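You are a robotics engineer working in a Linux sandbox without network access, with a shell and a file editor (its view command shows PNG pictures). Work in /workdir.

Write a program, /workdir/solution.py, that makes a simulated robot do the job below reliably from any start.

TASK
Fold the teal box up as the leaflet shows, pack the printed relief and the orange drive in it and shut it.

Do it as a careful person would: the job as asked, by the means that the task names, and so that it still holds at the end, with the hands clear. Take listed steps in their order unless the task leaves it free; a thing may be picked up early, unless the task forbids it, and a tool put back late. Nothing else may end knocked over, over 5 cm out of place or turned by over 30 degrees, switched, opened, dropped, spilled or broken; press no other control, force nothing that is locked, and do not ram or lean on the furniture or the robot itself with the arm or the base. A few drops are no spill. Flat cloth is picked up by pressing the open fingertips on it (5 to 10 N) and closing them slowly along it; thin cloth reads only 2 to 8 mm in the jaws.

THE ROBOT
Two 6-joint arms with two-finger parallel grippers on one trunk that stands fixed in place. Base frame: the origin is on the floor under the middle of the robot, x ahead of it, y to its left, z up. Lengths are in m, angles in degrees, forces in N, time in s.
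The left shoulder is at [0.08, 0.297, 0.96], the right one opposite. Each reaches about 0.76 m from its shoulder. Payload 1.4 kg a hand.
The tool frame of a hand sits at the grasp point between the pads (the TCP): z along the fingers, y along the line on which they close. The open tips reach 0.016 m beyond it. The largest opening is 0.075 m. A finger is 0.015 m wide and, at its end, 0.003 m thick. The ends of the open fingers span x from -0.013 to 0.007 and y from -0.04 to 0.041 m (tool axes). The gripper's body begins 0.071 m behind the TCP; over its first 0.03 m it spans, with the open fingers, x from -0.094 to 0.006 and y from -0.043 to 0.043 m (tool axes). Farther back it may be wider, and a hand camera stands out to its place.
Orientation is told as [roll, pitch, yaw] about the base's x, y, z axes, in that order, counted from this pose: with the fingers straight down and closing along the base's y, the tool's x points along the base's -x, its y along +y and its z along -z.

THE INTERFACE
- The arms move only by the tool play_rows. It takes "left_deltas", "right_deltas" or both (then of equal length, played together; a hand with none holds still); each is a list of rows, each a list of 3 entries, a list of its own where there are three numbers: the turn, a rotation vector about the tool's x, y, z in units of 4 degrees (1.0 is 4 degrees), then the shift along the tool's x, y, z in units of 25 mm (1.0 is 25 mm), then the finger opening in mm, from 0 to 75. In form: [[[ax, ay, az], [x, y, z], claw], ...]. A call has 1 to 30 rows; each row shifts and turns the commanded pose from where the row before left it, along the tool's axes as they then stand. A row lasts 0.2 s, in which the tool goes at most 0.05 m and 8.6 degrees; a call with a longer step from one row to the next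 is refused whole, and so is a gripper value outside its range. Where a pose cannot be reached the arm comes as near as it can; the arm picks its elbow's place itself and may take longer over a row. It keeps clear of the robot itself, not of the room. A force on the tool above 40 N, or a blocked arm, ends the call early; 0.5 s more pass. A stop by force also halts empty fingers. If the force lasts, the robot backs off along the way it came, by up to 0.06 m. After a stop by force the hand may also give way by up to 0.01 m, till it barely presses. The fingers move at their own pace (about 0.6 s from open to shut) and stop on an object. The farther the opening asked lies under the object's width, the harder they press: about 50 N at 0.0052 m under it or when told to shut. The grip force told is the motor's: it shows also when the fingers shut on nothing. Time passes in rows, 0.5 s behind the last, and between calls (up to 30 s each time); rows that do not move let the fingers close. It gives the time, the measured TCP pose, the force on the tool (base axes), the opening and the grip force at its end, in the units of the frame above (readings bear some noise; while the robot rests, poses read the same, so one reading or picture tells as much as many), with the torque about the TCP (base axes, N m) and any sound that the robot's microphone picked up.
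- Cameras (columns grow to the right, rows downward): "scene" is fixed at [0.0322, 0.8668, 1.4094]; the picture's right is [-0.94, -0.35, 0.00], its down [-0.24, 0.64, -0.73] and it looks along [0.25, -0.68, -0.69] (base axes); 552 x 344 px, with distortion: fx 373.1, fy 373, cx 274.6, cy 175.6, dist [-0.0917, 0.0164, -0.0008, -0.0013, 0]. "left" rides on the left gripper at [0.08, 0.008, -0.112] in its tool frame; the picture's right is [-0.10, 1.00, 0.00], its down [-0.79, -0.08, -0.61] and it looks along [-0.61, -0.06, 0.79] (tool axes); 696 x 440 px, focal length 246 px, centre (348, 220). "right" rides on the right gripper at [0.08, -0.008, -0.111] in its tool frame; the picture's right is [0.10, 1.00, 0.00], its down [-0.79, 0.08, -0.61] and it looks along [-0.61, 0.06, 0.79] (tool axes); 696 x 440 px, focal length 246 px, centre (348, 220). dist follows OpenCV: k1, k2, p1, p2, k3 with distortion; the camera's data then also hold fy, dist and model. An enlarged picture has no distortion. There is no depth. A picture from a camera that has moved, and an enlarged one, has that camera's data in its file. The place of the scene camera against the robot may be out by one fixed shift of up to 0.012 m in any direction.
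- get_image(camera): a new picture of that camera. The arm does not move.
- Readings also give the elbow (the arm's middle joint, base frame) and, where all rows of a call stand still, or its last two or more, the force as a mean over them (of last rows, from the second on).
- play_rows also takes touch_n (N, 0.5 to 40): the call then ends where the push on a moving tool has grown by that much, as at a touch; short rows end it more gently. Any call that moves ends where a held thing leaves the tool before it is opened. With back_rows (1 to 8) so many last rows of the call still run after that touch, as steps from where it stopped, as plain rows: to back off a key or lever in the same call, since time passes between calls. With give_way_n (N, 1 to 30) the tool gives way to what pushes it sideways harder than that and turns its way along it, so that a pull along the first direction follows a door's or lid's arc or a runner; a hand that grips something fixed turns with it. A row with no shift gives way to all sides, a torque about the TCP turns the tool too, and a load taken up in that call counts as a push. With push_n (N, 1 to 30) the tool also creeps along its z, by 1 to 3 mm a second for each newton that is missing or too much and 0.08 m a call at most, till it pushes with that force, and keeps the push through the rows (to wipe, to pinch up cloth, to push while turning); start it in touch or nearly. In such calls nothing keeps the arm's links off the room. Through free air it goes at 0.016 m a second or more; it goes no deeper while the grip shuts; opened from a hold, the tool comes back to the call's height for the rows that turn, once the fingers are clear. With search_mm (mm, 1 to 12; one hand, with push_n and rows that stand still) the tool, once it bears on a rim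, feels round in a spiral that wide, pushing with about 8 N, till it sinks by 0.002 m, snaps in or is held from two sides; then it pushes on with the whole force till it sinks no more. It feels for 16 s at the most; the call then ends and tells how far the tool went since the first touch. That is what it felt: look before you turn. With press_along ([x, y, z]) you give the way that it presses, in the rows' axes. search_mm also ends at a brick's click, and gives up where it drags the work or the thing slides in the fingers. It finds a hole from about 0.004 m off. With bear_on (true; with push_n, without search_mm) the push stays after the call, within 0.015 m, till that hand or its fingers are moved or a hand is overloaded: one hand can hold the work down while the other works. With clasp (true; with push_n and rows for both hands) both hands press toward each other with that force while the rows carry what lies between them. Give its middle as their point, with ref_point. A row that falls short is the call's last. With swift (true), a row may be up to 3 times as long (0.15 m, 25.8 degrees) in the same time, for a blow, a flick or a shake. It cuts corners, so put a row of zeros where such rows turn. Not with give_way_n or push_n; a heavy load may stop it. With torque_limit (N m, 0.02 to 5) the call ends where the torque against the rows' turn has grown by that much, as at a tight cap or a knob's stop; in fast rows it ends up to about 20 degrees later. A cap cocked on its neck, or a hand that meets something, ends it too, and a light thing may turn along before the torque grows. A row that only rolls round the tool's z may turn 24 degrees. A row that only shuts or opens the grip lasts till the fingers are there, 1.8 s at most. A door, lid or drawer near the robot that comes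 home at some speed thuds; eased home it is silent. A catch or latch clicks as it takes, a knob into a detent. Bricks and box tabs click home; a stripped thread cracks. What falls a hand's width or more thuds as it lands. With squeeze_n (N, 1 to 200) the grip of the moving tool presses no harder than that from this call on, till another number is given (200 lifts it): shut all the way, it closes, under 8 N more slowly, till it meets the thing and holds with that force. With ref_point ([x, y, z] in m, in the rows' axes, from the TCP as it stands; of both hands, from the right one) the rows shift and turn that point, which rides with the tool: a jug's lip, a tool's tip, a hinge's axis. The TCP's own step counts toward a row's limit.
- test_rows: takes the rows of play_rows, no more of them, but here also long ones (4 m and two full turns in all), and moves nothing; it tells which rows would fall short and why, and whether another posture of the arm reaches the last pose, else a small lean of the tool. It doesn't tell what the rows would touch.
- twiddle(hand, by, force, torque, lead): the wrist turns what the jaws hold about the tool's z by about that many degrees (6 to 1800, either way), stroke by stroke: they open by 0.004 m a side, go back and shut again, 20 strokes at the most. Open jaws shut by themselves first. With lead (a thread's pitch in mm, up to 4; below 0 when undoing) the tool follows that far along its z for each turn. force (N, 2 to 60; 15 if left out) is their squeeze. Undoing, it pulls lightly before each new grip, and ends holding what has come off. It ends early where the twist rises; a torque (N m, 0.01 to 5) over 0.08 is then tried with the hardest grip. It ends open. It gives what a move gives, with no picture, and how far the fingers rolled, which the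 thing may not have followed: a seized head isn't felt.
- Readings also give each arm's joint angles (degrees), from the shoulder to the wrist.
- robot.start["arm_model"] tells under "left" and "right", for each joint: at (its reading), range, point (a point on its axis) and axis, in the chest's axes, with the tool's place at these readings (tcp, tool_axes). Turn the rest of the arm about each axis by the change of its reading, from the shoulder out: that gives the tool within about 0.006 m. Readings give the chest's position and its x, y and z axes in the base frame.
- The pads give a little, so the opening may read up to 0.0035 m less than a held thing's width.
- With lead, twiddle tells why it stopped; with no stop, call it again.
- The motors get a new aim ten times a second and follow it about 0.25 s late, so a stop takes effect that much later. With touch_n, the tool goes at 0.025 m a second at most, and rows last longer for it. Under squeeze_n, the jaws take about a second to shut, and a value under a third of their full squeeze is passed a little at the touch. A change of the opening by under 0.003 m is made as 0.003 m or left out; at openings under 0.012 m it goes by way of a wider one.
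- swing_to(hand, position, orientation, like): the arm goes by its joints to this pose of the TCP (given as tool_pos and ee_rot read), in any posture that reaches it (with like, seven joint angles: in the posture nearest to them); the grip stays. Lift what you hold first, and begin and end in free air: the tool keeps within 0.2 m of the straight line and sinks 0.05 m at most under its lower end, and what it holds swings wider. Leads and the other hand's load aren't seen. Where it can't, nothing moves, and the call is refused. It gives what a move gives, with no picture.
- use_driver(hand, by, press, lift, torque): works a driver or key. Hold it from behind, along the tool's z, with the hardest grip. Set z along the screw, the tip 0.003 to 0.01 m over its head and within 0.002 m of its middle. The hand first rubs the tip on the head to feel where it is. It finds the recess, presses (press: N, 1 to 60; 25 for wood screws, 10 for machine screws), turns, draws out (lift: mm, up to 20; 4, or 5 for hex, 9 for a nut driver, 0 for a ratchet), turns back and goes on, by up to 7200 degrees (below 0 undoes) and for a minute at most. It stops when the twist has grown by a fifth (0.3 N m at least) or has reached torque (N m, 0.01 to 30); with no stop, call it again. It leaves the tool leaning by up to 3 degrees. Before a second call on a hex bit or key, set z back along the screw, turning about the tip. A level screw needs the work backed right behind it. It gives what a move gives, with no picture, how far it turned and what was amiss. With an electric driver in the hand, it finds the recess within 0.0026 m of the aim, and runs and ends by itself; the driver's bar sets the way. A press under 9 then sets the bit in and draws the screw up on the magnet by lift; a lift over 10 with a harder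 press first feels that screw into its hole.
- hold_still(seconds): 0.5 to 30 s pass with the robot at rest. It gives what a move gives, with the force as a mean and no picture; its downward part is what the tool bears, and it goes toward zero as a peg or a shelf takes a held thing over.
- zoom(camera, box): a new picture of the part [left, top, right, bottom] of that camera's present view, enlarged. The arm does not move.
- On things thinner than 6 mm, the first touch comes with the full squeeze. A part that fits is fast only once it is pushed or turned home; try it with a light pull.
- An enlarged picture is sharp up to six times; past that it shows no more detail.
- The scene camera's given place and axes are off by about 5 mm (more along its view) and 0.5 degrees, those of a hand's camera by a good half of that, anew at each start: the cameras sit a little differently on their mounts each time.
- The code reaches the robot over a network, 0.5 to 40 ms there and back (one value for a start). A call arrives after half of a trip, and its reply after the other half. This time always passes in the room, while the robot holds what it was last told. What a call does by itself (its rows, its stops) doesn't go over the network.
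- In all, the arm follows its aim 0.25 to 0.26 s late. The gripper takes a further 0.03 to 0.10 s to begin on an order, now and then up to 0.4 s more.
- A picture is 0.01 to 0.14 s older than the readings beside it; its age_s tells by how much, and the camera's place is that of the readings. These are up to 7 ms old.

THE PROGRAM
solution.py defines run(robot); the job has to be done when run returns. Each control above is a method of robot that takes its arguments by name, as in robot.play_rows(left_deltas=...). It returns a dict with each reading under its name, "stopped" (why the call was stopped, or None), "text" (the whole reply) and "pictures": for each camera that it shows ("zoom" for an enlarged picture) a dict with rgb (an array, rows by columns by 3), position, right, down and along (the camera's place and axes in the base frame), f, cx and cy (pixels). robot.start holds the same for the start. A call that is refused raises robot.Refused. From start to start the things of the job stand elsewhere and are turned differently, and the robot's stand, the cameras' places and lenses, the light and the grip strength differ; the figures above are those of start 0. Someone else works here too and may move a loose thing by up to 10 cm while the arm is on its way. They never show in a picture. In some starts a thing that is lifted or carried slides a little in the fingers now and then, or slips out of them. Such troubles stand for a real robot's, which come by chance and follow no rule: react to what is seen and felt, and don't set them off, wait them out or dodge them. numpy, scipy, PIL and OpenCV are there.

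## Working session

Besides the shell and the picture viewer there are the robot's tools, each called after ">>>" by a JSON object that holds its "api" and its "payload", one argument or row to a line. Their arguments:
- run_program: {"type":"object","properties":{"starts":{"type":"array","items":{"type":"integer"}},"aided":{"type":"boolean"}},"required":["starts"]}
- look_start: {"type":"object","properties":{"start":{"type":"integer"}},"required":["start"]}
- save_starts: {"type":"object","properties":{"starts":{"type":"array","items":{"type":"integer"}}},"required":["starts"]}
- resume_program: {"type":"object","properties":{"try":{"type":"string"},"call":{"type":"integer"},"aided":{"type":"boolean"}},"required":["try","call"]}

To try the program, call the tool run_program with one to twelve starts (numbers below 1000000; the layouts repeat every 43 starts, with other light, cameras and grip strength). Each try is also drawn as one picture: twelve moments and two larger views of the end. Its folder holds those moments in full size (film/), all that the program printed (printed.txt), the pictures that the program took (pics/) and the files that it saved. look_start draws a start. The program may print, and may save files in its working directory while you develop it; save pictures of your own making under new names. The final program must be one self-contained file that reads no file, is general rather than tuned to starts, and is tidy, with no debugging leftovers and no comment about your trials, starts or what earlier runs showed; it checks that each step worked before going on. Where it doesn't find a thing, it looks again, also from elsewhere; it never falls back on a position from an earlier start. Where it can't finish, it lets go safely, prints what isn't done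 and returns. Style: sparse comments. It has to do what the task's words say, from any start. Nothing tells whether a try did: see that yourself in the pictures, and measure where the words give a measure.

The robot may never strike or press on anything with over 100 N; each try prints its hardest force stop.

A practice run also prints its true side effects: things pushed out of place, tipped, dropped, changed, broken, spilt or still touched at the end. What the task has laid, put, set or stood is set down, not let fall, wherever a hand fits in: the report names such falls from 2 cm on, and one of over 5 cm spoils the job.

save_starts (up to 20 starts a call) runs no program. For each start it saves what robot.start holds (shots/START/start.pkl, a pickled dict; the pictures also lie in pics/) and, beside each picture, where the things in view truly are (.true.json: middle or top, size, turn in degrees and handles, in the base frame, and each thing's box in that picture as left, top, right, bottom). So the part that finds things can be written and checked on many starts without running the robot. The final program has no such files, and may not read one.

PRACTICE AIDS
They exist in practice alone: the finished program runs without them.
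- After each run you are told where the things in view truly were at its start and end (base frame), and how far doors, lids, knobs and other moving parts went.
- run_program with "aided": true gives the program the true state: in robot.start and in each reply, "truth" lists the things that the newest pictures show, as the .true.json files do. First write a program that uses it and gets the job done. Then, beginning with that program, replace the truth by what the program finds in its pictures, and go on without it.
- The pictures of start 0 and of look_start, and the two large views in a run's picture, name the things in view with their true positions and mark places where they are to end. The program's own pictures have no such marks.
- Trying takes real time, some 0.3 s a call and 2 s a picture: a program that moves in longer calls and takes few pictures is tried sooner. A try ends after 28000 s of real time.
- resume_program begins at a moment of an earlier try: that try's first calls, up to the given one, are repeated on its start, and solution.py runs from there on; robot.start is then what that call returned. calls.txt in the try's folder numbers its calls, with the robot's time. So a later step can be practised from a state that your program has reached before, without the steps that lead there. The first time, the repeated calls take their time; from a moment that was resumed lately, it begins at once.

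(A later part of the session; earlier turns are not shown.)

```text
truly, at the start (base frame, m): teal box middle [0.481, 0.116, 0.741], turned 25.0 degrees; printed relief middle [0.371, -0.123, 0.752], turned -95.0 degrees; teal box inside top [0.48, 0.117, 0.743], turned 25.0 degrees; orange drive middle [0.58, -0.307, 0.749], turned 36.0 degrees; teal box left back ear middle [0.342, 0.169, 0.741], turned to 0.0 degrees (shut 90.0, open 0.0); teal box left side middle [0.388, 0.072, 0.741], turned to 0.0 degrees (shut 90.0, open 0.0); teal box left lid wing middle [0.305, 0.27, 0.741], turned to 0.0 degrees (shut 90.0, open 0.0); teal box back wall middle [0.435, 0.214, 0.741], turned to -0.0 degrees (shut 90.0, open 0.0); teal box lid middle [0.391, 0.307, 0.741], turned to 0.0 degrees (shut 90.0, open 0.0); teal box left front ear middle [0.435, -0.028, 0.741], turned to -0.0 degrees (shut 90.0, open 0.0); teal box right back ear middle [0.528, 0.257, 0.741], turned to 0.0 degrees (shut 90.0, open 0.0); teal box lid flap middle [0.349, 0.396, 0.741], turned to 0.0 degrees (shut 90.0, open 0.0); teal box front wall middle [0.527, 0.018, 0.741], turned to -0.0 degrees (shut 90.0, open 0.0); teal box right lid wing middle [0.474, 0.349, 0.741], turned to 0.0 degrees (shut 90.0, open 0.0); teal box right side middle [0.574, 0.16, 0.741], turned to 0.0 degrees (shut 90.0, open 0.0); teal box wall top middle [0.538, -0.005, 0.741], turned to -0.0 degrees (shut 90.0, open 0.0)
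truly, at the end (base frame, m): teal box middle [0.385, 0.16, 0.741], turned 4.0 degrees; printed relief middle [0.416, 0.165, 0.755], turned -87.0 degrees; teal box inside top [0.385, 0.161, 0.743], turned 4.0 degrees; orange drive middle [0.35, 0.157, 0.752], turned 94.0 degrees; teal box left back ear middle [0.322, 0.239, 0.763], turned to 89.3 degrees (shut 90.0, open 0.0); teal box back wall middle [0.379, 0.247, 0.763], turned to 87.1 degrees (shut 90.0, open 0.0); teal box right back ear middle [0.436, 0.247, 0.763], turned to 89.3 degrees (shut 90.0, open 0.0); teal box lid middle [0.384, 0.167, 0.784], turned to 93.0 degrees (shut 90.0, open 0.0); teal box left lid wing middle [0.309, 0.159, 0.768], turned to 93.5 degrees (shut 90.0, open 0.0); teal box left side middle [0.303, 0.154, 0.763], turned to 89.3 degrees (shut 90.0, open 0.0); teal box right lid wing middle [0.46, 0.169, 0.768], turned to 95.6 degrees (shut 90.0, open 0.0); teal box right side middle [0.467, 0.165, 0.763], turned to 89.3 degrees (shut 90.0, open 0.0); teal box wall top middle [0.391, 0.076, 0.784], turned to 91.6 degrees (shut 90.0, open 0.0); teal box lid flap middle [0.39, 0.084, 0.767], turned to 86.3 degrees (shut 90.0, open 0.0); teal box left front ear middle [0.336, 0.073, 0.763], turned to 89.5 degrees (shut 90.0, open 0.0); teal box inner wall middle [0.39, 0.08, 0.763], turned to 87.5 degrees (shut 90.0, open 0.0)
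truly, parts that move: teal box left back ear turns from 90 (shut) to 0 (open) degrees: 0 at the start, -11.8 to 159.8 on the way, 89.3 at the end; teal box left side turns from 90 (shut) to 0 (open) degrees: 0 at the start, 0 to 141.6 on the way, 89.3 at the end; teal box left lid wing turns from 90 (shut) to 0 (open) degrees: 0 at the start, 0 to 158 on the way, 93.5 at the end; teal box back wall turns from 90 (shut) to 0 (open) degrees: -0 at the start, -4.4 to 90.6 on the way, 87.1 at the end; teal box lid turns from 90 (shut) to 0 (open) degrees: 0 at the start, -0.9 to 93 on the way, 93 at the end; teal box left front ear turns from 90 (shut) to 0 (open) degrees: -0 at the start, -11.4 to 151.4 on the way, 89.5 at the end; teal box right back ear turns from 90 (shut) to 0 (open) degrees: 0 at the start, -14.4 to 158.8 on the way, 89.3 at the end; teal box lid flap turns from 90 (shut) to 0 (open) degrees: 0 at the start, 0 to 98.4 on the way, 86.3 at the end
Trouble: a move was cut short: stopped in row 2 (right hand): the force on the tool passed its limi
Trouble: a move was cut short: stopped in row 2 (right hand): the force on the tool passed its limi
Trouble: a move was cut short: stopped in row 5 (right hand): the held thing left the tool; the com
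The box is folded, packed and shut.

start 4: the program ran to its end; ended at 1202 s after 733 calls; force stops 0; side effects: none; picture: runs/120_start4/film.png
truly, at the start (base frame, m): teal box middle [0.47, 0.23, 0.741], turned 17.0 degrees; printed relief middle [0.402, -0.025, 0.752], turned -34.0 degrees; teal box inside top [0.469, 0.232, 0.743], turned 17.0 degrees; orange drive middle [0.564, -0.242, 0.749], turned 40.0 degrees; teal box left side middle [0.371, 0.201, 0.741], turned to 0.0 degrees (shut 90.0, open 0.0); teal box left front ear middle [0.402, 0.095, 0.741], turned to -0.0 degrees (shut 90.0, open 0.0); teal box left back ear middle [0.34, 0.304, 0.741], turned to 0.0 degrees (shut 90.0, open 0.0); teal box front wall middle [0.5, 0.126, 0.741], turned to -0.0 degrees (shut 90.0, open 0.0); teal box wall top middle [0.508, 0.102, 0.741], turned to 0.0 degrees (shut 90.0, open 0.0); teal box inner wall middle [0.515, 0.079, 0.741], turned to 0.0 degrees (shut 90.0, open 0.0); teal box back wall middle [0.439, 0.334, 0.741], turned to -0.0 degrees (shut 90.0, open 0.0); teal box left lid wing middle [0.319, 0.409, 0.741], turned to 0.0 degrees (shut 90.0, open 0.0); teal box right side middle [0.568, 0.259, 0.741], turned to 0.0 degrees (shut 90.0, open 0.0); teal box lid middle [0.409, 0.432, 0.741], turned to 0.0 degrees (shut 90.0, open 0.0); teal box right front ear middle [0.6, 0.154, 0.741], turned to -0.0 degrees (shut 90.0, open 0.0); teal box right back ear middle [0.537, 0.362, 0.741], turned to 0.0 degrees (shut 90.0, open 0.0)
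truly, at the end (base frame, m): teal box middle [0.401, 0.127, 0.741], turned 0.0 degrees; printed relief middle [0.434, 0.137, 0.755], turned -89.0 degrees; teal box inside top [0.401, 0.129, 0.743], turned 0.0 degrees; orange drive middle [0.368, 0.135, 0.752], turned 91.0 degrees; teal box left back ear middle [0.343, 0.21, 0.763], turned to 89.3 degrees (shut 90.0, open 0.0); teal box back wall middle [0.4, 0.215, 0.763], turned to 87.1 degrees (shut 90.0, open 0.0); teal box right back ear middle [0.458, 0.211, 0.763], turned to 89.3 degrees (shut 90.0, open 0.0); teal box left lid wing middle [0.325, 0.131, 0.768], turned to 92.7 degrees (shut 90.0, open 0.0); teal box lid middle [0.401, 0.134, 0.784], turned to 93.2 degrees (shut 90.0, open 0.0); teal box left side middle [0.319, 0.126, 0.763], turned to 89.4 degrees (shut 90.0, open 0.0); teal box right lid wing middle [0.477, 0.132, 0.768], turned to 94.3 degrees (shut 90.0, open 0.0); teal box right side middle [0.483, 0.128, 0.763], turned to 89.4 degrees (shut 90.0, open 0.0); teal box wall top middle [0.402, 0.043, 0.784], turned to 92.3 degrees (shut 90.0, open 0.0); teal box left front ear middle [0.347, 0.043, 0.763], turned to 89.5 degrees (shut 90.0, open 0.0); teal box lid flap middle [0.402, 0.051, 0.767], turned to 85.1 degrees (shut 90.0, open 0.0); teal box inner wall middle [0.402, 0.047, 0.763], turned to 87.9 degrees (shut 90.0, open 0.0)
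truly, parts that move: teal box left side turns from 90 (shut) to 0 (open) degrees: 0 at the start, 0 to 148.2 on the way, 89.4 at the end; teal box left front ear turns from 90 (shut) to 0 (open) degrees: -0 at the start, -27.8 to 155 on the way, 89.5 at the end; teal box left back ear turns from 90 (shut) to 0 (open) degrees: 0 at the start, -27.8 to 155.6 on the way, 89.3 at the end; teal box front wall turns from 90 (shut) to 0 (open) degrees: -0 at the start, -0.1 to 91.4 on the way, 89.4 at the end; teal box wall top turns from 90 (shut) to 0 (open) degrees: 0 at the start, -0.1 to 142.4 on the way, 92.3 at the end; teal box inner wall turns from 90 (shut) to 0 (open) degrees: 0 at the start, -1.5 to 108 on the way, 87.9 at the end; teal box back wall turns from 90 (shut) to 0 (open) degrees: -0 at the start, -0.6 to 90.6 on the way, 87.1 at the end; teal box left lid wing turns from 90 (shut) to 0 (open) degrees: 0 at the start, 0 to 156.8 on the way, 92.7 at the end
The box is folded, packed and shut.

start 8: the program ran to its end; ended at 1221 s after 772 calls; force stops 1, the hardest at 40 N; side effects: none; picture: runs/120_start8/film.png
truly, at the start (base frame, m): teal box middle [0.437, 0.235, 0.741], turned 157.0 degrees; printed relief middle [0.442, -0.136, 0.752], turned -97.0 degrees; teal box inside top [0.437, 0.233, 0.743], turned 157.0 degrees; orange drive middle [0.559, -0.097, 0.749], turned 84.0 degrees; teal box right side middle [0.342, 0.274, 0.741], turned to 0.0 degrees (shut 90.0, open 0.0); teal box right back ear middle [0.301, 0.175, 0.741], turned to 0.0 degrees (shut 90.0, open 0.0); teal box back wall middle [0.396, 0.135, 0.741], turned to -0.0 degrees (shut 90.0, open 0.0); teal box right front ear middle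 [0.385, 0.376, 0.741], turned to -0.0 degrees (shut 90.0, open 0.0); teal box front wall middle [0.479, 0.335, 0.741], turned to -0.0 degrees (shut 90.0, open 0.0); teal box wall top middle [0.488, 0.357, 0.741], turned to 0.0 degrees (shut 90.0, open 0.0); teal box left side middle [0.532, 0.195, 0.741], turned to 0.0 degrees (shut 90.0, open 0.0); teal box right lid wing middle [0.268, 0.073, 0.741], turned to 0.0 degrees (shut 90.0, open 0.0); teal box left back ear middle [0.491, 0.096, 0.741], turned to 0.0 degrees (shut 90.0, open 0.0); teal box lid middle [0.356, 0.04, 0.741], turned to 0.0 degrees (shut 90.0, open 0.0); teal box inner wall middle [0.498, 0.38, 0.741], turned to 0.0 degrees (shut 90.0, open 0.0); teal box left front ear middle [0.575, 0.297, 0.741], turned to -0.0 degrees (shut 90.0, open 0.0)
truly, at the end (base frame, m): teal box middle [0.399, 0.136, 0.741], turned -1.0 degrees; printed relief middle [0.432, 0.138, 0.755], turned -91.0 degrees; teal box inside top [0.399, 0.138, 0.743], turned -1.0 degrees; orange drive middle [0.369, 0.144, 0.752], turned 90.0 degrees; teal box left back ear middle [0.343, 0.221, 0.763], turned to 89.3 degrees (shut 90.0, open 0.0); teal box back wall middle [0.401, 0.224, 0.763], turned to 87.1 degrees (shut 90.0, open 0.0); teal box right back ear middle [0.458, 0.219, 0.763], turned to 89.3 degrees (shut 90.0, open 0.0); teal box left lid wing middle [0.324, 0.142, 0.768], turned to 95.1 degrees (shut 90.0, open 0.0); teal box lid middle [0.399, 0.143, 0.784], turned to 93.1 degrees (shut 90.0, open 0.0); teal box left side middle [0.318, 0.137, 0.763], turned to 89.4 degrees (shut 90.0, open 0.0); teal box right lid wing middle [0.475, 0.14, 0.768], turned to 93.9 degrees (shut 90.0, open 0.0); teal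 box right side middle [0.481, 0.135, 0.763], turned to 89.4 degrees (shut 90.0, open 0.0); teal box left front ear middle [0.344, 0.054, 0.763], turned to 89.5 degrees (shut 90.0, open 0.0); teal box wall top middle [0.398, 0.053, 0.784], turned to 92.4 degrees (shut 90.0, open 0.0); teal box lid flap middle [0.398, 0.061, 0.767], turned to 86.2 degrees (shut 90.0, open 0.0); teal box inner wall middle [0.398, 0.057, 0.763], turned to 86.8 degrees (shut 90.0, open 0.0)
truly, parts that move: teal box right side turns from 90 (shut) to 0 (open) degrees: 0 at the start, 0 to 146.1 on the way, 89.4 at the end; teal box right back ear turns from 90 (shut) to 0 (open) degrees: 0 at the start, -22.8 to 161.4 on the way, 89.3 at the end; teal box back wall turns from 90 (shut) to 0 (open) degrees: -0 at the start, -0.7 to 90.7 on the way, 87.1 at the end; teal box right front ear turns from 90 (shut) to 0 (open) degrees: -0 at the start, -22.5 to 142.4 on the way, 89.5 at the end; teal box front wall turns from 90 (shut) to 0 (open) degrees: -0 at the start, -0.4 to 93 on the way, 89.3 at the end; teal box wall top turns from 90 (shut) to 0 (open) degrees: 0 at the start, 0 to 140.9 on the way, 92.4 at the end; teal box left side turns from 90 (shut) to 0 (open) degrees: 0 at the start, 0 to 147.1 on the way, 89.4 at the end; teal box right lid wing turns from 90 (shut) to 0 (open) degrees: 0 at the start, 0 to 159.1 on the way, 93.9 at the end
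Trouble: a move was cut short: stopped in row 2 (right hand): the force on the tool passed its limi
The box is folded, packed and shut.

start 10: the program ran to its end; ended at 1245 s after 759 calls; force stops 1, the hardest at 40 N; side effects: none; picture: runs/120_start10/film.png
truly, at the start (base frame, m): teal box middle [0.447, -0.016, 0.741], turned -27.0 degrees; printed relief middle [0.389, -0.267, 0.752], turned 79.0 degrees; teal box inside top [0.448, -0.014, 0.743], turned -27.0 degrees; orange drive middle [0.628, -0.201, 0.749], turned -34.0 degrees; teal box inner wall middle [0.376, -0.157, 0.741], turned to 0.0 degrees (shut 90.0, open 0.0); teal box wall top middle [0.387, -0.135, 0.741], turned to -0.0 degrees (shut 90.0, open 0.0); teal box front wall middle [0.398, -0.113, 0.741], turned to -0.0 degrees (shut 90.0, open 0.0); teal box left front ear middle [0.306, -0.068, 0.741], turned to -0.0 degrees (shut 90.0, open 0.0); teal box right front ear middle [0.489, -0.161, 0.741], turned to -0.0 degrees (shut 90.0, open 0.0); teal box left lid wing middle [0.46, 0.217, 0.741], turned to 0.0 degrees (shut 90.0, open 0.0); teal box left side middle [0.355, 0.03, 0.741], turned to 0.0 degrees (shut 90.0, open 0.0); teal box right side middle [0.539, -0.062, 0.741], turned to 0.0 degrees (shut 90.0, open 0.0); teal box left back ear middle [0.404, 0.126, 0.741], turned to 0.0 degrees (shut 90.0, open 0.0); teal box lid flap middle [0.587, 0.261, 0.741], turned to 0.0 degrees (shut 90.0, open 0.0); teal box lid middle [0.542, 0.173, 0.741], turned to 0.0 degrees (shut 90.0, open 0.0); teal box back wall middle [0.496, 0.081, 0.741], turned to -0.0 degrees (shut 90.0, open 0.0)
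truly, at the end (base frame, m): teal box middle [0.377, 0.127, 0.741], turned -2.0 degrees; printed relief middle [0.408, 0.13, 0.755], turned 88.0 degrees; teal box inside top [0.377, 0.128, 0.743], turned -2.0 degrees; orange drive middle [0.34, 0.132, 0.752], turned 88.0 degrees; teal box left back ear middle [0.322, 0.212, 0.763], turned to 89.3 degrees (shut 90.0, open 0.0); teal box back wall middle [0.38, 0.214, 0.763], turned to 87.1 degrees (shut 90.0, open 0.0); teal box right back ear middle [0.437, 0.208, 0.763], turned to 89.3 degrees (shut 90.0, open 0.0); teal box left lid wing middle [0.301, 0.134, 0.767], turned to 92.0 degrees (shut 90.0, open 0.0); teal box lid middle [0.377, 0.134, 0.783], turned to 93.7 degrees (shut 90.0, open 0.0); teal box left side middle [0.295, 0.13, 0.763], turned to 89.3 degrees (shut 90.0, open 0.0); teal box right lid wing middle [0.453, 0.128, 0.767], turned to 94.0 degrees (shut 90.0, open 0.0); teal box right side middle [0.458, 0.124, 0.763], turned to 89.3 degrees (shut 90.0, open 0.0); teal box left front ear middle [0.319, 0.045, 0.763], turned to 89.5 degrees (shut 90.0, open 0.0); teal box wall top middle [0.374, 0.043, 0.784], turned to 91.5 degrees (shut 90.0, open 0.0); teal box lid flap middle [0.374, 0.051, 0.765], turned to 85.4 degrees (shut 90.0, open 0.0); teal box inner wall middle [0.374, 0.047, 0.763], turned to 87.9 degrees (shut 90.0, open 0.0)
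truly, parts that move: teal box inner wall turns from 90 (shut) to 0 (open) degrees: 0 at the start, -1.1 to 106.5 on the way, 87.9 at the end; teal box wall top turns from 90 (shut) to 0 (open) degrees: -0 at the start, -0 to 146.3 on the way, 91.5 at the end; teal box front wall turns from 90 (shut) to 0 (open) degrees: -0 at the start, -0.2 to 91.9 on the way, 89.3 at the end; teal box left front ear turns from 90 (shut) to 0 (open) degrees: -0 at the start, -19.3 to 150 on the way, 89.5 at the end; teal box right front ear turns from 90 (shut) to 0 (open) degrees: -0 at the start, -10.6 to 142.7 on the way, 89.5 at the end; teal box left lid wing turns from 90 (shut) to 0 (open) degrees: 0 at the start, 0 to 155.5 on the way, 92 at the end; teal box left side turns from 90 (shut) to 0 (open) degrees: 0 at the start, 0 to 144.9 on the way, 89.3 at the end; teal box right side turns from 90 (shut) to 0 (open) degrees: 0 at the start, 0 to 141.2 on the way, 89.3 at the end
Trouble: a move was cut short: stopped in row 14 (left hand): the force on the tool passed its limi
The box is folded, packed and shut.

start 11: the program ran to its end; ended at 1224 s after 750 calls; force stops 1, the hardest at 40 N; side effects: none; picture: runs/120_start11/film.png
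truly, at the start (base frame, m): teal box middle [0.446, 0.188, 0.741], turned 3.0 degrees; printed relief middle [0.534, -0.144, 0.752], turned -110.0 degrees; teal box inside top [0.446, 0.19, 0.743], turned 3.0 degrees; orange drive middle [0.668, -0.03, 0.749], turned 137.0 degrees; teal box left back ear middle [0.339, 0.291, 0.741], turned to 0.0 degrees (shut 90.0, open 0.0); teal box left side middle [0.343, 0.183, 0.741], turned to 0.0 degrees (shut 90.0, open 0.0); teal box back wall middle [0.442, 0.296, 0.741], turned to -0.0 degrees (shut 90.0, open 0.0); teal box left lid wing middle [0.343, 0.398, 0.741], turned to 0.0 degrees (shut 90.0, open 0.0); teal box left front ear middle [0.348, 0.073, 0.741], turned to -0.0 degrees (shut 90.0, open 0.0); teal box lid middle [0.437, 0.399, 0.741], turned to 0.0 degrees (shut 90.0, open 0.0); teal box front wall middle [0.451, 0.08, 0.741], turned to -0.0 degrees (shut 90.0, open 0.0); teal box wall top middle [0.452, 0.055, 0.741], turned to -0.0 degrees (shut 90.0, open 0.0); teal box right back ear middle [0.544, 0.3, 0.741], turned to 0.0 degrees (shut 90.0, open 0.0); teal box right side middle [0.549, 0.193, 0.741], turned to 0.0 degrees (shut 90.0, open 0.0); teal box inner wall middle [0.453, 0.031, 0.741], turned to 0.0 degrees (shut 90.0, open 0.0); teal box right lid wing middle [0.53, 0.406, 0.741], turned to 0.0 degrees (shut 90.0, open 0.0)
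truly, at the end (base frame, m): teal box middle [0.404, 0.118, 0.741], turned -1.0 degrees; printed relief middle [0.436, 0.126, 0.755], turned -90.0 degrees; teal box inside top [0.404, 0.12, 0.743], turned -1.0 degrees; orange drive middle [0.368, 0.125, 0.752], turned -90.0 degrees; teal box left back ear middle [0.348, 0.203, 0.763], turned to 90.3 degrees (shut 90.0, open 0.0); teal box back wall middle [0.405, 0.206, 0.763], turned to 87.2 degrees (shut 90.0, open 0.0); teal box right back ear middle [0.463, 0.2, 0.763], turned to 90.1 degrees (shut 90.0, open 0.0); teal box left lid wing middle [0.328, 0.124, 0.768], turned to 94.5 degrees (shut 90.0, open 0.0); teal box left side middle [0.322, 0.12, 0.763], turned to 89.4 degrees (shut 90.0, open 0.0); teal box lid middle [0.404, 0.125, 0.784], turned to 92.9 degrees (shut 90.0, open 0.0); teal box right lid wing middle [0.479, 0.121, 0.768], turned to 95.2 degrees (shut 90.0, open 0.0); teal box right side middle [0.485, 0.117, 0.763], turned to 89.3 degrees (shut 90.0, open 0.0); teal box left front ear middle [0.348, 0.036, 0.763], turned to 89.5 degrees (shut 90.0, open 0.0); teal box lid flap middle [0.402, 0.043, 0.767], turned to 86.5 degrees (shut 90.0, open 0.0); teal box wall top middle [0.402, 0.035, 0.784], turned to 92.0 degrees (shut 90.0, open 0.0); teal box inner wall middle [0.402, 0.039, 0.763], turned to 87.0 degrees (shut 90.0, open 0.0)
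truly, parts that move: teal box left back ear turns from 90 (shut) to 0 (open) degrees: 0 at the start, -30.8 to 164.5 on the way, 90.3 at the end; teal box left side turns from 90 (shut) to 0 (open) degrees: 0 at the start, 0 to 149 on the way, 89.4 at the end; teal box back wall turns from 90 (shut) to 0 (open) degrees: -0 at the start, -0.7 to 90.6 on the way, 87.2 at the end; teal box left lid wing turns from 90 (shut) to 0 (open) degrees: 0 at the start, 0 to 158.9 on the way, 94.5 at the end; teal box left front ear turns from 90 (shut) to 0 (open) degrees: -0 at the start, -30.3 to 143.7 on the way, 89.5 at the end; teal box lid turns from 90 (shut) to 0 (open) degrees: 0 at the start, -1.3 to 92.9 on the way, 92.9 at the end; teal box front wall turns from 90 (shut) to 0 (open) degrees: -0 at the start, -0.3 to 91.6 on the way, 89.3 at the end; teal box wall top turns from 90 (shut) to 0 (open) degrees: -0 at the start, -0.1 to 131.1 on the way, 92 at the end
Trouble: a move was cut short: stopped in row 6 (left hand): the force on the tool passed its limit
The box is folded, packed and shut.

start 17: the program ran to its end; ended at 1236 s after 776 calls; force stops 0; side effects: none; picture: runs/120_start17/film.png
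truly, at the start (base frame, m): teal box middle [0.386, 0.273, 0.741], turned -161.0 degrees; printed relief middle [0.354, -0.123, 0.752], turned -72.0 degrees; teal box inside top [0.386, 0.272, 0.743], turned -161.0 degrees; orange drive middle [0.677, -0.1, 0.749], turned -61.0 degrees; teal box right side middle [0.288, 0.239, 0.741], turned to 0.0 degrees (shut 90.0, open 0.0); teal box right back ear middle [0.324, 0.137, 0.741], turned to 0.0 degrees (shut 90.0, open 0.0); teal box back wall middle [0.422, 0.171, 0.741], turned to -0.0 degrees (shut 90.0, open 0.0); teal box front wall middle [0.35, 0.375, 0.741], turned to -0.0 degrees (shut 90.0, open 0.0); teal box right front ear middle [0.252, 0.343, 0.741], turned to -0.0 degrees (shut 90.0, open 0.0); teal box wall top middle [0.341, 0.399, 0.741], turned to -0.0 degrees (shut 90.0, open 0.0); teal box left side middle [0.483, 0.307, 0.741], turned to 0.0 degrees (shut 90.0, open 0.0); teal box inner wall middle [0.333, 0.422, 0.741], turned to 0.0 degrees (shut 90.0, open 0.0); teal box left back ear middle [0.518, 0.206, 0.741], turned to 0.0 degrees (shut 90.0, open 0.0); teal box left front ear middle [0.446, 0.411, 0.741], turned to -0.0 degrees (shut 90.0, open 0.0); teal box lid middle [0.456, 0.074, 0.741], turned to 0.0 degrees (shut 90.0, open 0.0); teal box right lid wing middle [0.369, 0.04, 0.741], turned to 0.0 degrees (shut 90.0, open 0.0)
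truly, at the end (base frame, m): teal box middle [0.405, 0.128, 0.741], turned 1.0 degrees; printed relief middle [0.439, 0.136, 0.755], turned -89.0 degrees; teal box inside top [0.405, 0.129, 0.743], turned 1.0 degrees; orange drive middle [0.37, 0.131, 0.752], turned 91.0 degrees; teal box left back ear middle [0.347, 0.21, 0.763], turned to 89.5 degrees (shut 90.0, open 0.0); teal box back wall middle [0.404, 0.215, 0.763], turned to 87.1 degrees (shut 90.0, open 0.0); teal box right back ear middle [0.462, 0.212, 0.763], turned to 89.3 degrees (shut 90.0, open 0.0); teal box left lid wing middle [0.328, 0.131, 0.767], turned to 89.5 degrees (shut 90.0, open 0.0); teal box lid middle [0.405, 0.135, 0.783], turned to 93.7 degrees (shut 90.0, open 0.0); teal box left side middle [0.324, 0.126, 0.763], turned to 89.5 degrees (shut 90.0, open 0.0); teal box right lid wing middle [0.481, 0.133, 0.767], turned to 94.0 degrees (shut 90.0, open 0.0); teal box right side middle [0.487, 0.129, 0.763], turned to 89.3 degrees (shut 90.0, open 0.0); leaflet middle [0.698, 0.369, 0.873], turned -86.0 degrees; teal box left front ear middle [0.352, 0.043, 0.763], turned to 89.5 degrees (shut 90.0, open 0.0); teal box wall top middle [0.407, 0.044, 0.784], turned to 91.6 degrees (shut 90.0, open 0.0); teal box lid flap middle [0.406, 0.052, 0.765], turned to 85.5 degrees (shut 90.0, open 0.0)
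truly, parts that move: teal box right side turns from 90 (shut) to 0 (open) degrees: 0 at the start, 0 to 144.6 on the way, 89.3 at the end; teal box right back ear turns from 90 (shut) to 0 (open) degrees: 0 at the start, -19.1 to 155.2 on the way, 89.3 at the end; teal box back wall turns from 90 (shut) to 0 (open) degrees: -0 at the start, -6.1 to 90.6 on the way, 87.1 at the end; teal box front wall turns from 90 (shut) to 0 (open) degrees: -0 at the start, -0.4 to 91.2 on the way, 89.3 at the end; teal box right front ear turns from 90 (shut) to 0 (open) degrees: -0 at the start, -18.7 to 144.1 on the way, 89.5 at the end; teal box wall top turns from 90 (shut) to 0 (open) degrees: -0 at the start, -0.1 to 136.8 on the way, 91.6 at the end; teal box left side turns from 90 (shut) to 0 (open) degrees: 0 at the start, 0 to 148.9 on the way, 89.5 at the end; teal box inner wall turns from 90 (shut) to 0 (open) degrees: 0 at the start, -0.8 to 110.4 on the way, 87.7 at the end
The box is folded, packed and shut.
```

```bash
cd /workdir; cp -r src st/src_120; ls; wc -l src/*.py
```

```text
__pycache__
cal1.pkl
cal1.py
cal2.py
cal3.py
chk.sh
conv.py
core.py
cs.py
dev.py
dev0.py
errs.py
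flatfit.py
geo0.py
hist.py
hist2.py
kin.py
mall.sh
maps.py
maps2.py
mk
mock.py
mock2.py
mont.py
ofs.py
ov.py
ovl.py
p2.py
p3.py
pic.py
pics
prim.py
reach.py
reach2.py
rect0.py
runs
see.py
shots
solution.py
src
st
start0
t1.py
t10.py
t11.py
t2.py
t3.py
t4.py
t5.py
t6.py
t7.py
t8.py
t9.py
t_.py
t_look.py
t_spy.py
tab.py
v
  104 src/a_geom.py
  279 src/b_vision.py
  116 src/b_world.py
  276 src/c_arm.py
  145 src/d_eyes.py
  229 src/e_things.py
  112 src/f_stage.py
  232 src/g_fold.py
  145 src/h_front.py
  150 src/i_lid.py
  148 src/j_job.py
 1936 total
```

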